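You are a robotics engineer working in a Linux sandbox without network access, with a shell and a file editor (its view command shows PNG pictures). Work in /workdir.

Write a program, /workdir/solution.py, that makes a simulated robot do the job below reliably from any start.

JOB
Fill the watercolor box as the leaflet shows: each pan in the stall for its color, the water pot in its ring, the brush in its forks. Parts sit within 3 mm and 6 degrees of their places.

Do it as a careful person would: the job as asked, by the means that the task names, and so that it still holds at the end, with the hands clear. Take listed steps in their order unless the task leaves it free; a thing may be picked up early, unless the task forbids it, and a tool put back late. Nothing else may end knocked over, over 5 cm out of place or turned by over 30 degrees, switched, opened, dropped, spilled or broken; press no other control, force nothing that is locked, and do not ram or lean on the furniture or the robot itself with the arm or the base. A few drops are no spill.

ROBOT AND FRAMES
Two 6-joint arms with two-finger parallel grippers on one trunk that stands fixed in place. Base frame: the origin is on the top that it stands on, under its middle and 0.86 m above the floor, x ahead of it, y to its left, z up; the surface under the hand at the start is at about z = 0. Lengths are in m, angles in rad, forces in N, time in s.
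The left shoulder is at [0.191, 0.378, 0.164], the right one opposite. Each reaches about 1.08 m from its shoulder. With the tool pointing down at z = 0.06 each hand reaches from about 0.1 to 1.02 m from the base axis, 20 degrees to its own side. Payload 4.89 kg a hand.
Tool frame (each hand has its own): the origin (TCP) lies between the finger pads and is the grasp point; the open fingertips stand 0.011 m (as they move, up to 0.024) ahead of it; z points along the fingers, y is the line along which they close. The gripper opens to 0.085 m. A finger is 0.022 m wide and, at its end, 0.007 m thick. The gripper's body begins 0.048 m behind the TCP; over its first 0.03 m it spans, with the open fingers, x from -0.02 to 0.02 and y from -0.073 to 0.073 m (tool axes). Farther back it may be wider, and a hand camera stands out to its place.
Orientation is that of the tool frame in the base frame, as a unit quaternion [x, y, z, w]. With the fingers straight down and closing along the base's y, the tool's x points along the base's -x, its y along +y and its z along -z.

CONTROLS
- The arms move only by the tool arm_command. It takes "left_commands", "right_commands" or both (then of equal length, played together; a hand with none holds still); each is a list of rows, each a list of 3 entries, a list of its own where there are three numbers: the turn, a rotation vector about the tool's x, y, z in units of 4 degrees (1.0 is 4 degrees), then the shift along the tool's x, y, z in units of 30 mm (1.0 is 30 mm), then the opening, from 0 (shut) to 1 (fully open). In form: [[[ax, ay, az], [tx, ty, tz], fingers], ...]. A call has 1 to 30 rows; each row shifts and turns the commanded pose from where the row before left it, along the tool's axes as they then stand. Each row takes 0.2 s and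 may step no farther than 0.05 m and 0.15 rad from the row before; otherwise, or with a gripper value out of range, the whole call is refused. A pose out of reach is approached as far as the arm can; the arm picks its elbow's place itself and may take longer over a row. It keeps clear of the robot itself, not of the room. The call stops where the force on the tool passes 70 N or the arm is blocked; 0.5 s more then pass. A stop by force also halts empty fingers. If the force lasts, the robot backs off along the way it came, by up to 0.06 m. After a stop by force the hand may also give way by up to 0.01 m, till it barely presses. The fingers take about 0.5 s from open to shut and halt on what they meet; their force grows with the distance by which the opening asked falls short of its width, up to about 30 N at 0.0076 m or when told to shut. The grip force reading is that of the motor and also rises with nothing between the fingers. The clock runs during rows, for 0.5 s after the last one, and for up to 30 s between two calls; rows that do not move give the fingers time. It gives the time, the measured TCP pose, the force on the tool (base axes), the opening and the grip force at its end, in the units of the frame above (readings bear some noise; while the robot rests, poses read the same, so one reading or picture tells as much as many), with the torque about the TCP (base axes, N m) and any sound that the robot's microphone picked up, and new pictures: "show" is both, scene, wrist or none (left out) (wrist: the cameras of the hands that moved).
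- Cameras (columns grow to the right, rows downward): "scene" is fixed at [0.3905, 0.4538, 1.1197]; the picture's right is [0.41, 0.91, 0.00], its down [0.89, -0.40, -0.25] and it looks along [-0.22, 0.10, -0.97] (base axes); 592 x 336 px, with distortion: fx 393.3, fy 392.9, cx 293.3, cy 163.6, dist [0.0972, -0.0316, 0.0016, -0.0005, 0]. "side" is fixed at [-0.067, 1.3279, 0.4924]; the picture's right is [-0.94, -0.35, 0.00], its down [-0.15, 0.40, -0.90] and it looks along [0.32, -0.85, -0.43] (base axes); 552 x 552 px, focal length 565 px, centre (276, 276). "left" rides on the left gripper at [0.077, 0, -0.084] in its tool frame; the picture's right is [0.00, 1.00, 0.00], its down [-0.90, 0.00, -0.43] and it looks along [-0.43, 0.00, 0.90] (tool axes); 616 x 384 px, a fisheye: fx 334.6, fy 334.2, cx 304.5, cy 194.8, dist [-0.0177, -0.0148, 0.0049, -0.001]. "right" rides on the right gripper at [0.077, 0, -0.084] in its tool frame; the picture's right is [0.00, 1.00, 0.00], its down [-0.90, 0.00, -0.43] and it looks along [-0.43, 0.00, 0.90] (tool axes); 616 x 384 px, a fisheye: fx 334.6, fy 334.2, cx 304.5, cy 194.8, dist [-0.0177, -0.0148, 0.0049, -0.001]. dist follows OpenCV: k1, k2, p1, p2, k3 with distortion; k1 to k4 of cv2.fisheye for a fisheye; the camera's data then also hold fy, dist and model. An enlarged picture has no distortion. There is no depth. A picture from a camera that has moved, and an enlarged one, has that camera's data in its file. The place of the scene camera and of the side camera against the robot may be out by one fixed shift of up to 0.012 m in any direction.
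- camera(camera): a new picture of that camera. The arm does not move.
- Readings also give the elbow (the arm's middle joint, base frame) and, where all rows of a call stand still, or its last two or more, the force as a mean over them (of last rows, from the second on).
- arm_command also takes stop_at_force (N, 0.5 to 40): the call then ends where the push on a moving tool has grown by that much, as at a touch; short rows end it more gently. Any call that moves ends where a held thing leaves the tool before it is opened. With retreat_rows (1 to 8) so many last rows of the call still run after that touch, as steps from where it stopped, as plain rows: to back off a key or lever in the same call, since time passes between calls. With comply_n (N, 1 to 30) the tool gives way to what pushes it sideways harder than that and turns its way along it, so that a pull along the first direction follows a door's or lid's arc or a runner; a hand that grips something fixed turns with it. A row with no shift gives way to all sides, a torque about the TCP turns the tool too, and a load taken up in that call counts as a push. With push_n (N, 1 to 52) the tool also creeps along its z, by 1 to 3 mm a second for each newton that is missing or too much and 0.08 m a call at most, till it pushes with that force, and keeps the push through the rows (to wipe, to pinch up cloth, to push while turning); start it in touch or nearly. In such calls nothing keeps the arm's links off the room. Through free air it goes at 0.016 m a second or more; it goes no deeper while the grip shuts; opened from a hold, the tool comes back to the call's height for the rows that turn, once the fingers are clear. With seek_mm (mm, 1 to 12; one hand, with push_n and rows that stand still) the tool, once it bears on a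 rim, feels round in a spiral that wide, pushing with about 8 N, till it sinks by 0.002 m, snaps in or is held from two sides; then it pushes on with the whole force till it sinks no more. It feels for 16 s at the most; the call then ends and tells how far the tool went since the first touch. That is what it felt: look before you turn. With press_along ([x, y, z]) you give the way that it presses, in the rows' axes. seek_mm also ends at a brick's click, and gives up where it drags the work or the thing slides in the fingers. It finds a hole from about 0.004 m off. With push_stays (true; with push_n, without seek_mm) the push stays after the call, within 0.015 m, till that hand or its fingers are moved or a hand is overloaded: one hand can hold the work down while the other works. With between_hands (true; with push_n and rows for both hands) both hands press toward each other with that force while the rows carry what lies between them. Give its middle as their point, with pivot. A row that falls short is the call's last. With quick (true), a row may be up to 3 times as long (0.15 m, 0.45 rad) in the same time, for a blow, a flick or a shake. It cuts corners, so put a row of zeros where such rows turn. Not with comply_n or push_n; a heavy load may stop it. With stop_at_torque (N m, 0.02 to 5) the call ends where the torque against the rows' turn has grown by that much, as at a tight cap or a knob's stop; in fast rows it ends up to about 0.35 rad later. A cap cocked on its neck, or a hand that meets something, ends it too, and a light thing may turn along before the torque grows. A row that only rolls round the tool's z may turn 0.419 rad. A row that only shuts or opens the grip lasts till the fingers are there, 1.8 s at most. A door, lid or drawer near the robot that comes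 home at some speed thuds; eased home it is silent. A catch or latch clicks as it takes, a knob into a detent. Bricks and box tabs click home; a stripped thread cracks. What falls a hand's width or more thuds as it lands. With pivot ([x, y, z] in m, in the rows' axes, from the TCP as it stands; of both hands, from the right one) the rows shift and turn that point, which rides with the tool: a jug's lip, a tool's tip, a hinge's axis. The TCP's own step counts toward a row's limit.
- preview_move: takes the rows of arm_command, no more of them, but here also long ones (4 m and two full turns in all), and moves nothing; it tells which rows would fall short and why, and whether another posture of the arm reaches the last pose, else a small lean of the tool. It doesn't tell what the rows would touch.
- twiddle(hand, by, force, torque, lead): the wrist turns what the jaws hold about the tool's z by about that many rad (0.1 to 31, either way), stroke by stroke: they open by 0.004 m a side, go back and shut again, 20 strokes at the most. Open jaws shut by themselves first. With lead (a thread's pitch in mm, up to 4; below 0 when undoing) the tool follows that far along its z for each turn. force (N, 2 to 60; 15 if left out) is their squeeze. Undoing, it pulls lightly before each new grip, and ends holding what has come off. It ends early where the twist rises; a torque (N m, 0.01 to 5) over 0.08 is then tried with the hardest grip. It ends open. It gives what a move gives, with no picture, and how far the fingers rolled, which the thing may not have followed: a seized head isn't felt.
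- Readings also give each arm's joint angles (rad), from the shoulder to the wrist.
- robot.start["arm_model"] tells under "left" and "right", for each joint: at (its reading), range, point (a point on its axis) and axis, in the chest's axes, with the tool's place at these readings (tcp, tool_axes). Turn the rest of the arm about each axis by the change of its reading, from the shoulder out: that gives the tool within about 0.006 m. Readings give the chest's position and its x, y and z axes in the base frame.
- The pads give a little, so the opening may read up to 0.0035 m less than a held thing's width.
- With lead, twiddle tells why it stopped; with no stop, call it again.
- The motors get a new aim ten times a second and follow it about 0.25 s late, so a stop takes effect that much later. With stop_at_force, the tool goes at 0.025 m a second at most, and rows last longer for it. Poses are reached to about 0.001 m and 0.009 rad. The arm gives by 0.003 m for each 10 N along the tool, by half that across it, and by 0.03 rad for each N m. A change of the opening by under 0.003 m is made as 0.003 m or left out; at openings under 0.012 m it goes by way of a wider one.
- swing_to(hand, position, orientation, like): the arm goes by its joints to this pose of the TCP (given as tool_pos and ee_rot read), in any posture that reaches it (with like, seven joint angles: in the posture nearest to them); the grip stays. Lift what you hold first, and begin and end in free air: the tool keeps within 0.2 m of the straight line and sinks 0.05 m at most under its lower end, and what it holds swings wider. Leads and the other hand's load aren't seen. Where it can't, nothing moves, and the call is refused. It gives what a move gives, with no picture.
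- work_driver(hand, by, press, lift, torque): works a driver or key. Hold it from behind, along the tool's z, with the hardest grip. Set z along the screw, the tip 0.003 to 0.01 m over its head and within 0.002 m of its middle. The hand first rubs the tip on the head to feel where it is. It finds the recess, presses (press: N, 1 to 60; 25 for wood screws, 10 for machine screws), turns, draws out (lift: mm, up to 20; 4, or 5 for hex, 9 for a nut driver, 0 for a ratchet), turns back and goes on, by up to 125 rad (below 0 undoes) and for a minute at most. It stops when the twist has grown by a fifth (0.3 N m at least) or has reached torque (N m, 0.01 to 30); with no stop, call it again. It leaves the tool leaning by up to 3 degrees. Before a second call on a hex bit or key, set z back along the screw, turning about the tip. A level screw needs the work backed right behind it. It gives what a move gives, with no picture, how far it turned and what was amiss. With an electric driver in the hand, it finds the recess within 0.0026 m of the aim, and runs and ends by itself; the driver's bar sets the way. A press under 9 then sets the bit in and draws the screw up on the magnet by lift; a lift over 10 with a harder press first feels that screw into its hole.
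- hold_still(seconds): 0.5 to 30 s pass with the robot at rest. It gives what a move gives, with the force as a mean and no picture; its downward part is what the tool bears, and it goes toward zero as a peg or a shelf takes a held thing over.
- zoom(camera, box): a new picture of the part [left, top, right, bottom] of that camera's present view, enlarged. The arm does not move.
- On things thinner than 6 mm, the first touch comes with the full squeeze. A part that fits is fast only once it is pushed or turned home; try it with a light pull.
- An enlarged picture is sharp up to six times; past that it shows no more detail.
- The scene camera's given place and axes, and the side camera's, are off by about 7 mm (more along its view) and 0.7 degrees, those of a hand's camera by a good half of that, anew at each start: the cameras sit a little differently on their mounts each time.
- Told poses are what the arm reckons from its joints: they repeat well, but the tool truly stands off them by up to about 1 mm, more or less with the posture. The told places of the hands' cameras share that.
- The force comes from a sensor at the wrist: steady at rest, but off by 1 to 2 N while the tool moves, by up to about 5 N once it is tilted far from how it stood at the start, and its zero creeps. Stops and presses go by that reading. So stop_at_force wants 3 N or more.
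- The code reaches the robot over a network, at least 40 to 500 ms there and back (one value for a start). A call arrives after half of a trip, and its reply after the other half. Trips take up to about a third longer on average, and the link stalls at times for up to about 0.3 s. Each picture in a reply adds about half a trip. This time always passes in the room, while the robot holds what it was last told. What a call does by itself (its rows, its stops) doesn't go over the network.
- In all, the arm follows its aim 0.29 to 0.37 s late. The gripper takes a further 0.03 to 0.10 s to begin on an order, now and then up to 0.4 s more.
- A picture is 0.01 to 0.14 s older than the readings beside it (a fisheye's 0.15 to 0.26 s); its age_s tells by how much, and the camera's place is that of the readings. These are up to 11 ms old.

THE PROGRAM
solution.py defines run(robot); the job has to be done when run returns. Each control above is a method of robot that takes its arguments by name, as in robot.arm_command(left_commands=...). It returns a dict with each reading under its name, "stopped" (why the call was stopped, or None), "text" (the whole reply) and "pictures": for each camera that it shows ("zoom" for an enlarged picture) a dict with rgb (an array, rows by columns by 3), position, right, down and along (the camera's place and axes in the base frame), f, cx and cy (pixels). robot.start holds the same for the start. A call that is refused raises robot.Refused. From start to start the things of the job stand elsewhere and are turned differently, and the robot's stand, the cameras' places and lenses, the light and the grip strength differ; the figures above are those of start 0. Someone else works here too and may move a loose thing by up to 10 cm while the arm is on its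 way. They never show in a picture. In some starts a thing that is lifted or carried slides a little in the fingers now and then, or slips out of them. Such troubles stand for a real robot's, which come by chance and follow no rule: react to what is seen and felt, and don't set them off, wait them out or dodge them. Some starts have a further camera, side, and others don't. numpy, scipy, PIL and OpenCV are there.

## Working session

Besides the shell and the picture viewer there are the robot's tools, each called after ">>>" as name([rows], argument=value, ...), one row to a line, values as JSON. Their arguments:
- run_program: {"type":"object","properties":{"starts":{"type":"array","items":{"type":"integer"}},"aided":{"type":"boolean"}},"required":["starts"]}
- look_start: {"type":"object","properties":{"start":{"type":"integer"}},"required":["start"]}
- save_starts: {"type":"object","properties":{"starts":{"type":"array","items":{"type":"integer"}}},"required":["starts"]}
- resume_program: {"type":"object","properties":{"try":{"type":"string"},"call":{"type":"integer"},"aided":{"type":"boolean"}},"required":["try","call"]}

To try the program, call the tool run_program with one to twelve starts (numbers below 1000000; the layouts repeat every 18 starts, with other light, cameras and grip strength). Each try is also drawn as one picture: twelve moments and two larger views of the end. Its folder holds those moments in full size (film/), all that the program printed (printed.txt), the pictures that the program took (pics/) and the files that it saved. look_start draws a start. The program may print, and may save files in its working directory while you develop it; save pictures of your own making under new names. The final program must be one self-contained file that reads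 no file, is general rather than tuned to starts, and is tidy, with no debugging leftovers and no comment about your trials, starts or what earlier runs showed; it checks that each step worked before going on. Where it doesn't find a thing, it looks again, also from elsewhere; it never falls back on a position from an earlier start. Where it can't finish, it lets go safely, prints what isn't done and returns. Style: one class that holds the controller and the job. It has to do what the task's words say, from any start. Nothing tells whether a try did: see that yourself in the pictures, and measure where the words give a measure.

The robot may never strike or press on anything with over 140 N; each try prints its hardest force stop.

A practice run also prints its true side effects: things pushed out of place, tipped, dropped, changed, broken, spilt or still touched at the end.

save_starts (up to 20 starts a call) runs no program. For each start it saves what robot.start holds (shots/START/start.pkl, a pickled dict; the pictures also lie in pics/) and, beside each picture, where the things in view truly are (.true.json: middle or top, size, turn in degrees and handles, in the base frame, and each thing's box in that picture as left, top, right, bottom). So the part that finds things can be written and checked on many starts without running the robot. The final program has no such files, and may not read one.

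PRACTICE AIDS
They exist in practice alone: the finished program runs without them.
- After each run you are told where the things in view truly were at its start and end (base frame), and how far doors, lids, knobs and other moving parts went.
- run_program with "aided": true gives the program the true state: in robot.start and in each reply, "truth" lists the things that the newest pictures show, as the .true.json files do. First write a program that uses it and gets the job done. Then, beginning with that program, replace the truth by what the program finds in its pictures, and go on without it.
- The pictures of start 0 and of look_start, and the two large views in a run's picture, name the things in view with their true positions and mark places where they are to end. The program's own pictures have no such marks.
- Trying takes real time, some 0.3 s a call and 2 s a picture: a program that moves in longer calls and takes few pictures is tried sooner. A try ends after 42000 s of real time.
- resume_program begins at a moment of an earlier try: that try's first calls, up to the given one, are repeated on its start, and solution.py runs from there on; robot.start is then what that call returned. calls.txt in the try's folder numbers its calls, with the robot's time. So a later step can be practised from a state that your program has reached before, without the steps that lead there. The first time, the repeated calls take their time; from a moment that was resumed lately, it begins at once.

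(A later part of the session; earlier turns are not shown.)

```bash
cd /workdir && wc -l job.py solution.py devrun.py && cat mk.sh && awk 'length>100' job.py | wc -l && sed -n 1,330p job.py
```

```text
  1297 job.py
  1385 solution.py
    89 devrun.py
  2771 total
#!/bin/sh
# dev build: job.py + logging subclass in one file; arg = share of pans to drop on purpose
( cat job.py; echo; echo; grep -v -e '^import job' -e '^from job import' -e '^sys.path.insert' devrun.py | sed "s/^FAULT=0/FAULT=${1:-0}/" ) > solution.py
python -c "import ast;ast.parse(open('solution.py').read())" && wc -l solution.py
67
"""Fills the watercolor box as its leaflet shows, with the left arm and its hand camera.

Poses are 4 x 4 matrices. A block is a 4 x 4 matrix that maps the cube [-1, 1]^3 onto a cuboid.
The box frame has its origin in the middle of the tray's floor, x toward the lid and z up.
"""
import functools
import itertools
from types import SimpleNamespace

import cv2
import numpy as np
from scipy.ndimage import gaussian_filter1d
from scipy.optimize import least_squares
from scipy.spatial.transform import Rotation, Slerp

MM = 0.001
UP = np.array([0.0, 0.0, 1.0])
CUBE = np.array(list(itertools.product((-1.0, 1.0), repeat=3)))


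def unit(vectors):
    return vectors / np.maximum(np.linalg.norm(vectors, axis=-1, keepdims=True), 1e-15)


def turn(rotation_vector):
    return Rotation.from_rotvec(rotation_vector).as_matrix()


def pose(position=(0, 0, 0), axes=np.eye(3)):
    matrix = np.eye(4)
    matrix[:3, :3], matrix[:3, 3] = axes, position
    return matrix


def spin(x=0, y=0, z=0):
    """A pure turn about x, then y, then z, in degrees."""
    return pose(axes=Rotation.from_euler("xyz", (x, y, z), degrees=True).as_matrix())


def nudge(step):
    return pose(step[:3], turn(step[3:6]))


def offset(first, second):
    """The step that nudges the first pose to the second."""
    step = np.linalg.inv(first) @ second
    return np.r_[step[:3, 3], Rotation.from_matrix(step[:3, :3]).as_rotvec()]


def levelled(where, height):
    """A pose set upright at this height."""
    return pose((*where[:2, 3], height)) @ spin(z=np.degrees(np.arctan2(where[1, 0], where[0, 0])))


def raised(poses, height):
    return pose(height * UP) @ poses


def apply(poses, points):
    return points @ np.swapaxes(poses[..., :3, :3], -1, -2) + poses[..., None, :3, 3]


def apart(first, second):
    """Distance and angle between poses."""
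    step = np.linalg.inv(first) @ second
    return (np.linalg.norm(step[..., :3, 3], axis=-1),
            Rotation.from_matrix(step[..., :3, :3]).magnitude())


def best(scored):
    """Of (thing, score) pairs, the one with the highest score."""
    return max(scored, key=lambda pair: pair[1], default=(None, 0))


def pointing_down(yaw, lean):
    """The tool turned by yaw and leaning about its closing axis; lean > 0 lifts the camera."""
    return spin(y=lean, z=yaw) @ spin(y=180)


def block(x, y, z):
    """The block that spans three ranges given in mm."""
    spans = MM * np.array([x, y, z])
    return pose(spans.mean(1), np.diag(np.ptp(spans, axis=1) / 2))


def separation(first, second):
    """How far blocks stand apart along their best separating axis; below 0 where they overlap."""
    edges = np.swapaxes(np.concatenate([first[:, :3, :3], second[:, :3, :3]], 2), 1, 2)
    crossed = np.cross(edges[:, :3, None], edges[:, None, 3:]).reshape(-1, 9, 3)
    axes = unit(np.concatenate([edges, crossed + 1e-13], 1))
    between = np.abs(axes @ (first - second)[:, :3, 3:])[..., 0]
    return (between - np.abs(axes @ np.swapaxes(edges, 1, 2)).sum(2)).max(1)


def clearance(blocks, obstacles, margins):
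    """For each set of blocks, its least gap to the obstacles as a share of their margins, up to 1."""
    shares = np.ones(blocks.shape[:2])
    for obstacle, margin in zip(obstacles, np.broadcast_to(margins, len(obstacles))):
        halves = np.linalg.norm(obstacle[:3, :3], axis=0)
        local = np.abs((np.linalg.inv(obstacle)[:3] * halves[:, None]) @ blocks)
        near = (local[..., 3] - local[..., :3].sum(-1) - halves).max(-1) < shares * margin
        if near.any():
            gaps = separation(blocks[near], np.tile(obstacle, (near.sum(), 1, 1)))
            shares[near] = np.minimum(shares[near], gaps / margin)
    return shares.min(1)


def off_segment(points, start, end):
    """For each set of points, their distances from its line segment."""
    way, offsets = (end - start)[:, None], points - start[:, None]
    share = np.clip((offsets * way).sum(2) / (way * way).sum(2), 0, 1)[..., None]
    return np.linalg.norm(offsets - share * way, axis=2)


def hidden(eye, points, blocks):
    """Which points lie behind or in one of the blocks, seen from the eye."""
    inverse = np.linalg.inv(blocks)
    start = apply(inverse, eye[None])
    way = apply(inverse, points) - start + 1e-12
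    low, high = (-1 - start) / way, (1 - start) / way
    enter, leave = np.minimum(low, high).max(2), np.maximum(low, high).min(2)
    return ((enter < leave) & (enter < 1) & (leave > 0)).any(0)


def rounded(x, y, z, radius):
    """Corner points of a block with rounded edges, in mm."""
    inner = [(low + radius, high - radius) for low, high in (x, y, z)]
    bulges = unit(np.array(list(itertools.product((0, 1), repeat=3))[1:]) * CUBE[:, None])
    return (apply(block(*inner), CUBE)[:, None] + MM * radius * bulges).reshape(-1, 3)


def circle(radius, height):
    angles = np.linspace(0, 2 * np.pi, 36, endpoint=False)
    return MM * np.c_[radius * np.cos(angles), radius * np.sin(angles), np.full(36, height)]


def rod(*rings):
    """Points on a round rod along y with these (radius, y) rings."""
    return np.concatenate([circle(*ring)[:, [0, 2, 1]] for ring in rings])


def rectangle(x, y):
    return MM * np.array([(x[0], y[0], 0), (x[1], y[0], 0), (x[1], y[1], 0), (x[0], y[1], 0)])


def grid(x, y, z):
    return MM * np.array(list(itertools.product(x, y, z)))


def fingertip(width):
    """How far the fingertips stand ahead of the TCP at this opening."""
    return 0.024 - 0.057 + np.sqrt(0.057 ** 2 - (width / 2 - 0.005) ** 2)


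def holds(*grips):
    """Tool poses in a part's frame that hold it, their widths and how poor each hold is.

    A grip is a frame with y across the jaws, the width, points on the face that the pads bear on,
    and how many of them make a full hold.
    """
    turns = np.array([spin(y=angle) for angle in range(0, 360, 5)])
    found = []
    for frame, width, points, enough in grips:
        tip = fingertip(width)
        shifts = np.array([pose((MM * aside, 0, MM * deep - tip))
                           for aside in range(-12, 13, 3) for deep in np.arange(-12, 9, 1.25)])
        tools = (turns[:, None] @ shifts).reshape(-1, 4, 4)
        x, _, z = apply(np.linalg.inv(tools), points).T
        covered = (np.abs(x) < 10.5 * MM) & (z < tip - 0.5 * MM)
        share = covered.sum(0) / enough
        aside = points[:, 0] @ covered / np.maximum(covered.sum(0), 1)
        poor = 4 * np.maximum(0, 1 - share) ** 2 + 0.5 * (aside / (6 * MM)) ** 2
        usable = (share > 0.3) & (poor < 3)
        found.append((frame @ tools[usable], np.full(usable.sum(), width), poor[usable]))
    tools, widths, poor = map(np.concatenate, zip(*found))
    return SimpleNamespace(tools=tools, widths=widths, poor=poor)


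# The leaflet's rows in the order of its steps, each from the ring's end: x in the box, colors.
ROWS = ((31, ("purple", "pink", "red", "orange", "yellow")),
        (-31, ("black", "brown", "green", "teal", "blue")))
# A fork stands at the end of stalls 0 and 3, so they are filled first, by the pans' long sides.
STALL_ORDER = (0, 3, 1, 2, 4)

# Colors as log(red / green) and log(blue / green) under white light.
TINTS = {"purple": (0.36, 0.68), "pink": (0.48, 0.22), "red": (1.05, -0.09),
         "orange": (0.57, -0.68), "yellow": (0.09, -1.15), "brown": (0.35, -0.22),
         "green": (-0.38, -0.75), "teal": (-0.82, 0.03), "blue": (-0.2, 0.73),
         "grey": (0.0, 0.0), "black": (0.0, 0.0), "wood": (0.15, -0.22), "oak": (0.24, -0.42)}

FLOOR_HEIGHT = 12 * MM
RIM = rectangle((-59.5, 59.5), (-105.4, 105.4))
RIM_HEIGHT = 4 * MM
LID = rectangle((66.35, 160.3), (-108, 108))
WELLS = [rectangle((75.2, 153.35), (y - 30.07, y + 30.07)) for y in (-68.2, 0, 68.2)]
BOARD = block((-71, 170), (-310, 310), (-40, -4))
# The table, the board and the floor of the tray and the lid; then what stands on the tray.
GROUNDS = np.array([block((-900, 900), (-900, 900), (-90, -12)), BOARD,
                    block((-62, 161), (-108, 108), (-9, 0.5))])
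FIXTURES = np.array(
    [block((-62, 62), (-108, 108), (-9, 5.5)), block((1.5, 46.5), (-97.5, -52.5), (0, 8))]
    + [block((-8, 8), (y - 2.5, y + 2.5), (0, 20)) for y in (-20, 45)]
    + [block((-8, 8), (y - 1.3, y + 1.3), (0, 18)) for y in (-48, 73.3)])

# Beyond the board stand the leaflet and other things; the hand keeps out of there if it can.
SURROUNDINGS = np.array(
    [block((215, 600), (-600, 600), (-12, 90)),
     pose((0.198, 0, -0.012)) @ spin(y=27) @ block((0, 300), (-600, 600), (0, 300))]
    + [spin(z=z) @ pose((0.365, 0, -0.012)) @ spin(y=25) @ block((0, 300), (-600, 600), (0, 150))
       for z in (90, -90)])

# The spots round which the parts are sought, from high above and from close by, in the box frame.
SURVEYED = MM * np.array([(50, 240, 0), (50, -240, 0), (50, 0, 0), (-40, 280, 0), (-40, -280, 0),
                          (150, 180, 0), (150, -180, 0), (100, 340, 0), (100, -340, 0)])
COMBED = grid((-10, 110), (-220, -110, 0, 110, 220), [0])
# Cosines of angles to the vertical: of a slanting view, and from which a part counts as overturned.
SLANT = 0.75
OVERTURNED = -0.6

CAMERA = pose((0.077, 0, -0.084), turn([0, -0.4456, 0])) @ spin(z=90)
HAND_BALLS = MM * np.array(
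    [(0, 0, z, 40) for z in (-290, -242, -210, -180, -150, -125)]
    + [(83, 0, -104, 20), (-45, 0, -105, 20)]
    + [(0, side * y, z, radius) for side in (-1, 1)
       for y, z, radius in ((58, -75, 22), (58.5, -40, 22), (48.5, 5, 13))])
CELL = 1.25 * MM
FULLY_OPEN = 85 * MM
HOVER = 35 * MM
# How far the fingers may stand off a part on their way down, and how poor each choice is.
GAPS = {6 * MM: 0, 2.5 * MM: 1, 0.8 * MM: 5}
REACHES = (5, 3, 2, 1.3, 0.8, 0.5)
ATTEMPTS = 7

# Of each kind of part: its shape, the spot and area (mm^2) of its color seen from above, the ways
# it may rest, the turns that leave it alike, its grasps and how high over its seat it is let go.
UNDERSIDE = rectangle((-17.7, 17.7), (-11.7, 11.7)) - 7.7 * MM * UP
PAN = SimpleNamespace(
    body=block((-18, 18), (-12, 12), (-8, 8)),
    paint=np.maximum(rounded((-17.3, 17.3), (-11.3, 11.3), (2.9, 8), 1.4), (-1, -1, 4.3 * MM)),
    shell=rounded((-18, 18), (-12, 12), (-8, 4.3), 0.9),
    cup=block((-18, 18), (-12, 12), (-8, 4.3)),
    skin=np.r_[grid(range(-14, 15, 4), range(-9, 10, 3), [8]),
               grid((-17.3, 17.3), range(-9, 10, 2), [6.5]),
               grid(range(-15, 16, 2), (-11.3, 11.3), [6.5])],
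    area=(25, 1300),
    rests=[spin(), spin(x=25), spin(x=-25), spin(y=25), spin(y=-25), spin(z=90),
           spin(x=90), spin(x=-90), spin(y=90, z=90), spin(y=-90, z=90), spin(x=135), spin(x=-135)],
    shapes=[(spin(x=180), UNDERSIDE)],
    alike=np.array([spin(), spin(z=180)]),
    grasps=holds((spin(), 24 * MM, grid(range(-17, 18), [0], range(-7, 5)), 60),
                 (spin(z=90), 36 * MM, grid(range(-11, 12), [0], range(-7, 5)), 60),
                 (spin(x=90), 16 * MM, grid(range(-16, 17), [0], range(-10, 11)), 90)),
    stages=[spin(), spin(x=90), spin(y=90)], drop=1.5 * MM)
POT = SimpleNamespace(
    body=block((-19, 19), (-19, 19), (-17, 17)),
    wall=np.concatenate([circle(19, -17), circle(19, 16), circle(17.5, 17)]),
    rims=[circle(15.95, 16), circle(17.47, 17), circle(18.97, 16)], floor=circle(15.95, -14.3),
    skin=grid([0], [0], [17]), area=(250, 1600),
    rests=[spin(), *(spin(x=x, z=z) for x in (90, 25, 55) for z in range(0, 360, 45)), spin(x=180)],
    shapes=[(spin(), circle(18, 17)), (spin(x=180), circle(19, -17)),
            *((spin(x=x), rectangle((-19, 19), (-17, 17))[:, [0, 2, 1]]) for x in (90, -90))],
    alike=np.array([spin(z=z) for z in range(0, 360, 15)]),
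    grasps=holds((spin(), 38 * MM, grid(range(-3, 4), [0], range(-15, 16)), 90)),
    stages=[spin(), spin(x=90)], drop=1.0 * MM)
BRUSH = SimpleNamespace(
    body=block((-4.5, 4.5), (-58, 58), (-4.5, 4.5)),
    handle=rod((4.5, -18.5), (4.5, 52.5), (3, 57.2), (0.5, 57.6)),
    joint=rod((4.5, -18.5)),
    ferrule=rod((3.5, -39), (4.4, -18.5)),
    skin=grid((-2, 2), range(-14, 54, 2), (-2, 2)), area=(200, 2600),
    rests=[spin(z=90), spin(z=-90)], shapes=[],
    alike=np.array([spin()]),
    grasps=holds(*[(spin(z=z), 9 * MM, grid(range(-15, 16), [0], (-2, -1)), 14) for z in (90, -90)]),
    stages=[spin()], drop=3.5 * MM)


class Job:
    """The arm's controller, the reading of its pictures and the job itself."""

    def __init__(self, robot):
        self.robot = robot
        self.state = robot.start
        self.lens = robot.start["pictures"]["left"]
        self.base = np.add(robot.start["arm_model"]["left"]["point"][0],
                           robot.start["chest position"])
        self.width = FULLY_OPEN
        self.camera_fix = np.eye(4)
        self.cast, self.white = np.zeros(2), 200.0
        self.off_centre = 0.0
        self.box = None
        self.held = None
        self.tried = []
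        seats = [(f"{colors[k]} pan", PAN, colors[k], (x, 28 * k - 28, 8))
                 for x, colors in ROWS for k in STALL_ORDER]
        seats += [("water pot", POT, "grey", (24, -75, 17)),
                  ("brush", BRUSH, "red", (0, 13.4, 16.5))]
        self.parts = [SimpleNamespace(name=name, kind=kind, tint=tint, seat=pose(MM * np.array(seat)),
                                      pose=None, score=0, done=False)
                      for name, kind, tint, seat in seats]

    # ------------------------------------------------------------------ the hand

    def tool(self, hand="left"):
        return pose(self.state[f"{hand}_tool_pos"],
                    Rotation.from_quat(self.state[f"{hand}_ee_rot"]).as_matrix())

    def hand(self, width):
        """The blocks of the hand in the tool frame, the pads first."""
        half, tip = width / 2 / MM, fingertip(width) / MM
        fingers = [block((-x, x), (side * half, side * (half + thick)), (tip - far, tip - near))
                   for x, thick, near, far in ((11, 7.5, 0, 38), (11, 15, 10, 38), (18, 31, 34, 62))
                   for side in (-1, 1)]
        return np.array(fingers + [block((-20, 20), (-72, 72), (-105, -52)),
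                                   block((-40, 40), (-40, 40), (-290, -90)),
                                   block((-56, 102), (-20, 20), (-128, -84))])

    # ------------------------------------------------------------------ the arm

    def posture(self, tools):
        """The links of the arm, elbow up, at these tool poses."""
        across, along = tools[:, :3, 0], tools[:, :3, 2]
        wrist = tools[:, :3, 3] - 0.242 * along
        x, y, _ = (wrist - self.base).T
        heading = np.arctan2(y, x) + np.arcsin(np.minimum(1, 0.134 / np.hypot(x, y)))
        ahead = np.c_[np.cos(heading), np.sin(heading), np.zeros(len(tools))]
        aside = np.cross(ahead, UP)
        link = unit(np.cross(aside, along))
        stretch = wrist - 0.1 * link - self.base
        out, up = (stretch * ahead).sum(1), stretch[:, 2]
        span = np.hypot(out, up)
```

```bash
cd /workdir && sed -n 330,680p job.py
```

```text
        span = np.hypot(out, up)
        lift = np.arctan2(out, up) - np.arccos(
            np.clip((0.425 ** 2 + span ** 2 - 0.392 ** 2) / (0.85 * span), -1, 1))
        upper = ahead * np.sin(lift)[:, None] + UP * np.cos(lift)[:, None]
        roll = np.arctan2((np.cross(link, across) * along).sum(1), -(link * across).sum(1))
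        base = np.broadcast_to(self.base, aside.shape)
        return SimpleNamespace(
            link=link, roll=roll,
            possible=((np.hypot(x, y) > 0.15) & (span > 0.13) & (span < 0.8)
                      & (np.abs(roll) < 2.98) & (np.abs(heading) < 2.9)),
            wrist=np.stack([wrist - 0.12 * link, wrist - 0.1 * link - 0.147 * aside,
                            wrist - 0.1 * link - 0.1 * aside], 1),
            body=[(base - 0.13 * UP, base + 0.02 * UP, 0.064),
                  (base + 0.04 * aside, base + 0.163 * aside, 0.04),
                  (base + 0.138 * aside, base + 0.138 * aside + 0.4 * upper, 0.052)])

    def leeway(self, tools):
        """How far the hand and wrist stay from where the arm would refuse to go on."""
        arm = self.posture(tools)
        centres = np.concatenate([apply(tools, HAND_BALLS[:, :3]), arm.wrist], 1)
        radii = np.r_[HAND_BALLS[:, 3], 0.04, 0.04, 0.04]
        gaps = [(off_segment(centres, start, end) - radius - radii).min(1)
                for start, end, radius in arm.body]
        joints = np.concatenate([arm.wrist, arm.body[-1][1][:, None]], 1)
        off_trunk = np.linalg.norm(joints[..., :2], axis=2).min(1) - 0.16
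        return np.where(arm.possible, np.minimum(np.min(gaps, 0) - 0.032, off_trunk), -1)

    def obstacles(self, but=None):
        """The blocks of the box and of the parts, and the margins that they want."""
        parts = [part for part in self.parts if part is not but and part.pose is not None]
        fixed = [*self.box @ GROUNDS, *self.box @ FIXTURES]
        return (fixed + [part.pose @ part.kind.body for part in parts],
                [2.5 * MM] * len(fixed) + [(2.5 if part.done else 7) * MM for part in parts])

    def room(self, tools):
        """The share of a wide berth that the hand and its load have at these poses."""
        blocks = self.hand(self.state["left_opening"])
        if self.held:
            blocks = np.array([*blocks, self.held.pose @ self.held.part.kind.body])
        if self.box is None:
            obstacles = [block((-900, 900), (-900, 1500), (0, 265))]
        else:
            obstacles = [*self.obstacles(self.held and self.held.part)[0], *self.box @ SURROUNDINGS]
        return clearance(tools[:, None] @ blocks, obstacles, 10 * MM)

    def travel(self, tools):
        """A measure of the way from the present pose to these."""
        here = self.tool()
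        return (np.abs(self.posture(tools).roll - self.posture(here[None]).roll)
                + 3 * np.linalg.norm(tools[:, :3, 3] - here[:3, 3], axis=1))

    def arc(self, ends, rise, righting, radius):
        """Poses that lead round the arm's base; midway the tool rises, rights itself and keeps out."""
        share = np.linspace(0, 1, 50)[:, None]
        hump = np.minimum(1, 2.5 * np.sin(np.pi * share))

        def between(pair):
            return pair[0] * (1 - share) + pair[1] * share

        x, y, z = ends[:, :3, 3].T - self.base[:, None]
        bearings, radii = np.arctan2(y, x), between(np.hypot(x, y))
        outward = turn(between(bearings) * UP)
        places = np.c_[radii + np.maximum(0, radius - radii) * hump, 0 * share, between(z) + rise * hump]
        leans = between(np.einsum("nij,nj->ni", turn(-bearings[:, None] * UP), ends[:, :3, 2]))
        along = unit(np.einsum("nij,nj->ni", outward, leans * (1 - righting * hump * (1, 1, 0))))
        tools = np.tile(np.eye(4), (len(share), 1, 1))
        tools[:, :3, 2], tools[:, :3, 3] = along, self.base + np.einsum("nij,nj->ni", outward, places)
        link, roll = self.posture(tools).link, between(self.posture(ends).roll)
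        tools[:, :3, 0] = -link * np.cos(roll) - np.cross(link, along) * np.sin(roll)
        tools[:, :3, 1] = np.cross(along, tools[:, :3, 0])
        return tools

    def route(self, goal):
        """The lowest free way to a pose, or None."""
        ends = np.array([self.tool(), goal])
        leeway, room = min(0, self.leeway(ends).min()) - 2 * MM, self.room(ends).min() - 0.15
        for shape in itertools.product((0, 0.02, 0.05, 0.12, 0.2), (0, 1), (0, 0.26, 0.32)):
            tools = self.arc(ends, *shape)
            if self.leeway(tools).min() >= leeway and self.room(tools).min() >= room:
                return tools
        return None

    def command(self, steps, hand="left", **options):
        """Plays steps of the tool; ends with an error if the load is lost on the way."""
        opening = self.width / FULLY_OPEN if hand == "left" else 1.0
        rows = [[(Rotation.from_matrix(step[:3, :3]).as_rotvec() / np.radians(4)).tolist(),
                 (step[:3, 3] / 0.03).tolist(), float(np.clip(opening, 0, 1))] for step in steps]
        self.state = self.robot.arm_command(**{f"{hand}_commands": rows}, **options)
        if self.held:
            part = self.held.part
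            part.pose = self.tool() @ self.held.pose
            if not -4 * MM < self.state["left_opening"] - self.held.width < 2 * MM:
                part.pose[2, 3] = min(part.pose[2, 3], FLOOR_HEIGHT + 12 * MM)
                self.held = None
                raise RuntimeError("it isn't held as it should be")

    def move(self, poses, hand="left", stride=0.04, **options):
        """Leads the tool through the poses; tells whether it got to the end without a stop."""
        poses = np.array([self.tool(hand), *poses])
        distances, angles = apart(poses[:-1], poses[1:])
        times = np.r_[0, np.cumsum(np.maximum(distances, angles / 3) / stride + 1e-9)]
        ticks = np.linspace(0, times[-1], int(np.ceil(times[-1])) + 1)[1:]
        places = np.transpose([np.interp(ticks, times, column) for column in poses[:, :3, 3].T])
        turns = Slerp(times, Rotation.from_matrix(poses[:, :3, :3]))(ticks).as_matrix()
        waypoints = [pose(*waypoint) for waypoint in zip(places, turns)] + [poses[-1]] * 2
        for first in range(0, len(waypoints), 30):
            leg = np.array([self.tool(hand), *waypoints[first:first + 30]])
            self.command(np.linalg.inv(leg[:-1]) @ leg[1:], hand, **options)
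            distance, angle = apart(leg[-1], self.tool(hand))
            if self.state["stopped"] or distance > 5 * MM or angle > 0.025:
                return False
        return True

    def go(self, goal):
        """Moves to a pose, feeling the way if it leads close by things."""
        route = self.route(goal)
        cramped = route is not None and self.room(route).min() < 0
        if route is None or not self.move(route, **({"stop_at_force": 10} if cramped else {})):
            raise RuntimeError("the hand can't get there")

    def grip(self, width):
        self.width = width
        self.command([np.eye(4)] * 3)

    # ------------------------------------------------------------------ pictures

    def view(self, picture):
        """What the fits need of an enlarged picture."""
        rgb = cv2.GaussianBlur(picture["rgb"].astype(np.float32), (0, 0), 1.0)
        axes = np.c_[picture["right"], picture["down"], picture["along"]]
        return SimpleNamespace(
            rgb=rgb, labels=None, grain=None, focal=picture["f"],
            camera=pose(picture["position"], Rotation.from_matrix(axes).as_matrix()),
            centre=np.array([picture["cx"], picture["cy"]]),
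            blocks=self.tool() @ self.hand(self.state["left_opening"])[:7])

    def look(self, points):
        """An enlarged picture of the hand camera that just holds these points."""
        lens = self.lens
        x, y, z = apply(np.linalg.inv(self.tool() @ CAMERA @ self.camera_fix), points).T
        angle = np.minimum(np.arctan2(np.hypot(x, y), z), 0.8)
        radius = angle * np.polyval([*lens["dist"][::-1], 1], angle ** 2)
        pixels = unit(np.c_[x, y]) * radius[:, None] * lens["f"] + (lens["cx"], lens["cy"])
        size = np.array(lens["rgb"].shape[1::-1])
        window = np.r_[np.clip(pixels.min(0) - 4, 0, size - 40), np.clip(pixels.max(0) + 4, 40, size)]
        reply = self.robot.zoom(camera="left", box=window.astype(int).tolist())
        return self.view(reply["pictures"]["zoom"])

    def viewpoints(self, target, distance, slant):
        """Tool poses from which the camera sees the target, and how poorly."""
        aim = pose(-CAMERA[:3, 3] - distance * (spin(y=-13) @ (0, 0, 1, 0))[:3])
        tools = pose(target) @ np.array([pointing_down(yaw, lean) for yaw in range(0, 360, 20)
                                         for lean in range(-35, 56, 15)]) @ aim
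        eyes = (tools @ CAMERA)[:, :3, 3]
        sight = eyes[:, None] + np.linspace(0, 1, 12)[:, None] * (target - eyes)[:, None]
        unhidden = np.min([(off_segment(sight, start, end) - max(radius, 0.06)).min(1)
                           for start, end, radius in self.posture(tools).body], 0)
        usable = (self.leeway(tools) > 3 * MM) & (self.room(tools) > 0.99) & (unhidden > 0.02)
        sides = unit(eyes - target)
        poor = 3 / slant ** 3 * np.abs(slant - sides[:, 2]) + 10 * np.maximum(0, 0.4 * distance - unhidden)
        return tools[usable], sides[usable], poor[usable]

    def inspect(self, points, distance, count=2, slant=1.0, lengthwise=np.zeros(3)):
        """Views of the points from different sides; along a rod, sides don't count as different."""
        tools, sides, poor = map(np.concatenate, zip(*(
            self.viewpoints(points.mean(0), distance + more, slant) for more in (0, 0.06))))
        poor += 10 * np.linalg.norm((tools @ CAMERA)[:, :3, 3] - points.mean(0), axis=1)
        sides = unit(sides - np.outer(sides @ lengthwise, lengthwise))
        views = []
        while len(views) < count and np.isfinite(poor).any():
            index = np.argmin(poor + self.travel(tools))
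            route, poor[index] = self.route(tools[index]), np.inf
            if route is not None:
                self.move(route)
                views.append(self.look(points))
                poor += 10 * (sides @ sides[index] > 0.88) * (len(views) == 1)
                poor += 2 * (sides @ sides[index] > 0.95) + 2 * (tools[:, :3, 1] @ tools[index, :3, 1] > 0.6) * (count > 2)
        return views

    def eye(self, view):
        return (view.camera @ self.camera_fix)[:3, 3]

    def scale(self, view, where):
        """Pixels per metre at this pose."""
        return view.focal / np.linalg.norm(self.eye(view) - where[:3, 3])

    def project(self, view, points):
        local = apply(np.linalg.inv(view.camera @ self.camera_fix), points)
        return local[..., :2] / np.maximum(local[..., 2:], 0.01) * view.focal + view.centre

    def on_level(self, view, pixels, height):
        """The points at this height that the pixels show."""
        camera = view.camera @ self.camera_fix
        rays = np.c_[(pixels - view.centre) / view.focal, np.ones(len(pixels))] @ camera[:3, :3].T
        return camera[:3, 3] + rays * (height - camera[2, 3]) / np.minimum(rays[:, 2:], -0.05)

    @staticmethod
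    def sample(image, pixels):
        values = cv2.remap(image, pixels.astype(np.float32), None, cv2.INTER_LINEAR,
                           borderMode=cv2.BORDER_REPLICATE)
        return values.reshape(*pixels.shape[:2], -1)

    @staticmethod
    def inside(view, pixels, margin=6):
        return ((pixels > margin) & (pixels < np.subtract(view.rgb.shape[1::-1], margin))).all(-1)

    @staticmethod
    def chroma(rgb):
        levels = np.log(rgb + 8)
        return levels[..., ::2] - levels[..., 1:2]

    def classify(self, rgb, ignored=()):
        """For each pixel, the number of the known color nearest to it."""
        names = list(TINTS)
        chroma, level = self.chroma(rgb), rgb.mean(-1) / self.white
        headroom = np.log(263 / (rgb[..., 1:2] + 8))
        labels = np.argmin([((chroma - np.minimum(np.float32(self.cast + tint), headroom)) ** 2).sum(-1)
                            + 9 * (name in ignored) for name, tint in TINTS.items()], 0).astype(np.uint8)
        labels[(labels == names.index("grey")) & (level < 0.42)] = names.index("black")
        labels[(labels == names.index("brown")) & (level > 0.68)] = names.index("orange")
        return labels

    @staticmethod
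    def among(labels, *tints):
        return np.array([name in tints for name in TINTS])[labels]

    # ------------------------------------------------------------------ fitting outlines

    def silhouette(self, view, where, points):
        """The outline of a convex solid, anticlockwise as the camera sees it."""
        pixels = self.project(view, apply(where, points)).astype(np.float32)
        return points[cv2.convexHull(pixels, clockwise=True, returnPoints=False)[:, 0]]

    def trace(self, view, where, loop, cue, blocks=(), ends=None):
        """Points along a loop that the view shows, with the picture's normals out of the loop."""
        ways = (np.roll(loop, -1, 0) if ends is None else ends) - loop
        spans = self.project(view, apply(where, loop + ways)) - self.project(view, apply(where, loop))
        lengths = np.linalg.norm(spans, axis=1) + 1e-9
        along = np.arange(0.5, 60) / 60 * lengths.sum()
        index = np.searchsorted(lengths.cumsum(), along)
        share = 1 - (lengths.cumsum()[index] - along) / lengths[index]
        points = loop[index] + share[:, None] * ways[index]
        placed = apply(where, points)
        seen = (self.inside(view, self.project(view, placed))
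                & ~hidden(self.eye(view), placed, np.array([*view.blocks, *blocks])))
        normals = unit(spans[index][:, ::-1] * (-1, 1))
        return points[seen], normals[seen], cue

    def box_outline(self, view, where, rough=False):
        eye = apply(np.linalg.inv(where), self.eye(view)[None])[0]
        ends = np.roll(RIM, -1, 0)
        tops = RIM_HEIGHT * UP * (np.cross(ends - RIM, eye - RIM)[:, 2:] < 0)
        blocks = [part.pose @ part.kind.body for part in self.parts if part.pose is not None]
        loops = [(RIM + tops, ends + tops), (LID, None)] + [(well[::-1], None) for well in WELLS]
        return [self.trace(view, where, loop, self.brightness, blocks, ends) for loop, ends in loops]

    @staticmethod
    def brightness(rgb):
        return rgb.mean(-1, keepdims=True)

    @staticmethod
    def contrast(rgb):
        return np.concatenate([rgb, -rgb], -1)

    @staticmethod
    def darkness(rgb):
        return -12 * np.log(rgb.mean(-1, keepdims=True) + 8)

    @staticmethod
    def likeness(*colors):
        """A cue that is 0 on these colors, shaded or not, and falls with any other."""
        def cue(rgb):
            shades = [np.clip(rgb @ color / (color @ color), 0, 1.4)[..., None] * color for color in colors]
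            return -np.linalg.norm(rgb - shades, axis=-1, keepdims=True).min(0)
        return cue

    def lit(self, tint, level):
        """A known color as it shows in this light."""
        color = np.exp(np.insert(TINTS[tint] + self.cast, 1, 0))
        return color * (level + 8) / color.max() - 8

    def shell_cue(self, rgb):
        """Two cues that fall from a white shell to any color, or to another shade of white."""
        return self.likeness(self.lit("grey", 255))(rgb) + self.brightness(rgb) * (0.5, -0.5)

    def shown(self, part, view, where):
        """The points of a part's color that its own shell leaves in sight."""
        points = apply(where, part.kind.skin)
        if part.kind is PAN:
            return points[~hidden(self.eye(view), points, (where @ PAN.cup)[None])]
        return points

    def colors_at(self, view, points):
        pixels = self.project(view, points)
        columns, rows = pixels[self.inside(view, pixels)].astype(int).T
        return view.rgb[rows, columns]

    def colors_on(self, part, view, where):
        """What a view shows where a part has its color, and the known color nearest to each."""
        colors = self.colors_at(view, self.shown(part, view, where))
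        return colors, self.classify(colors, ("wood", "oak"))

    def paint_cue(self, part, view, where):
        """The likeness to the color that a part has in this view."""
        colors, labels = self.colors_on(part, view, where)
        painted = self.among(labels, part.tint)
        if painted.sum() < 6:
            return lambda rgb: 0 * rgb[..., :1]
        if part.tint == "black":
            return self.darkness
        color = np.median(colors[painted], 0)
        shaded = self.lit(part.tint, color.max())
        return self.likeness(color, (color + shaded) / 2, shaded)

    def part_outline(self, part, view, where, rough=False):
        blocks = self.obstacles(part)[0][len(GROUNDS):]
        eye = apply(np.linalg.inv(where), self.eye(view)[None])[0]

        def region(*tints):
            return lambda rgb: 50.0 * self.among(self.classify(rgb), *tints)[..., None]

        def solid(points, cue, *own):
            return self.trace(view, where, self.silhouette(view, where, points), cue,
                              blocks + [where @ piece for piece in own])

        if part.kind is PAN:
            shell, paint = block((-17.7, 17.7), (-11.7, 11.7), (-8, 4.1)), block((-18, 18), (-12, 12), (4.4, 8.5))
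            underside = [self.trace(view, where, UNDERSIDE, None, blocks)] if eye[2] < -50 * MM else []
            if where[2, 2] < OVERTURNED:
                return underside + [solid(PAN.shell, self.shell_cue, paint)]
            if rough:
                return [solid(PAN.paint, self.darkness if part.tint == "black" else region(part.tint), shell),
                        solid(np.r_[PAN.paint, PAN.shell], region(part.tint, "grey", "black"))]
            return underside + [solid(PAN.paint, self.paint_cue(part, view, where), shell),
                                solid(PAN.shell, self.shell_cue, paint)]
        if part.kind is BRUSH:
            core = block((-3.1, 3.1), (-30, 53), (-3.1, 3.1))
            facing = unit(BRUSH.joint * (1, 0, 1)) @ unit(eye * (1, 0, 1)) > 0.5
            joint = self.trace(view, where, BRUSH.joint[facing], self.contrast, blocks, np.roll(BRUSH.joint, 1, 0)[facing])
            if rough:
                return [solid(BRUSH.handle, region(part.tint, "pink"), core), joint]
            return [solid(BRUSH.handle, self.paint_cue(part, view, where), core),
                    solid(BRUSH.ferrule, self.contrast, core), joint]
        if eye[2] < 50 * MM:
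            return [solid(POT.wall, None)] + [solid(circle(19, -17), None)] * int(eye[2] < -50 * MM)
        points, normals, cue = self.trace(view, where, POT.floor, self.brightness, blocks)
        mouth = points + (eye - points) * (17 * MM - points[:, 2:]) / (eye[2] - points[:, 2:])
        seen = np.linalg.norm(mouth[:, :2], axis=1) < 15.3 * MM
        wall, outward, _ = solid(POT.wall, None)
        low = wall[:, 2] < 10 * MM
        outline = [(points[seen], normals[seen], cue), (wall[low], outward[low], None)]
```

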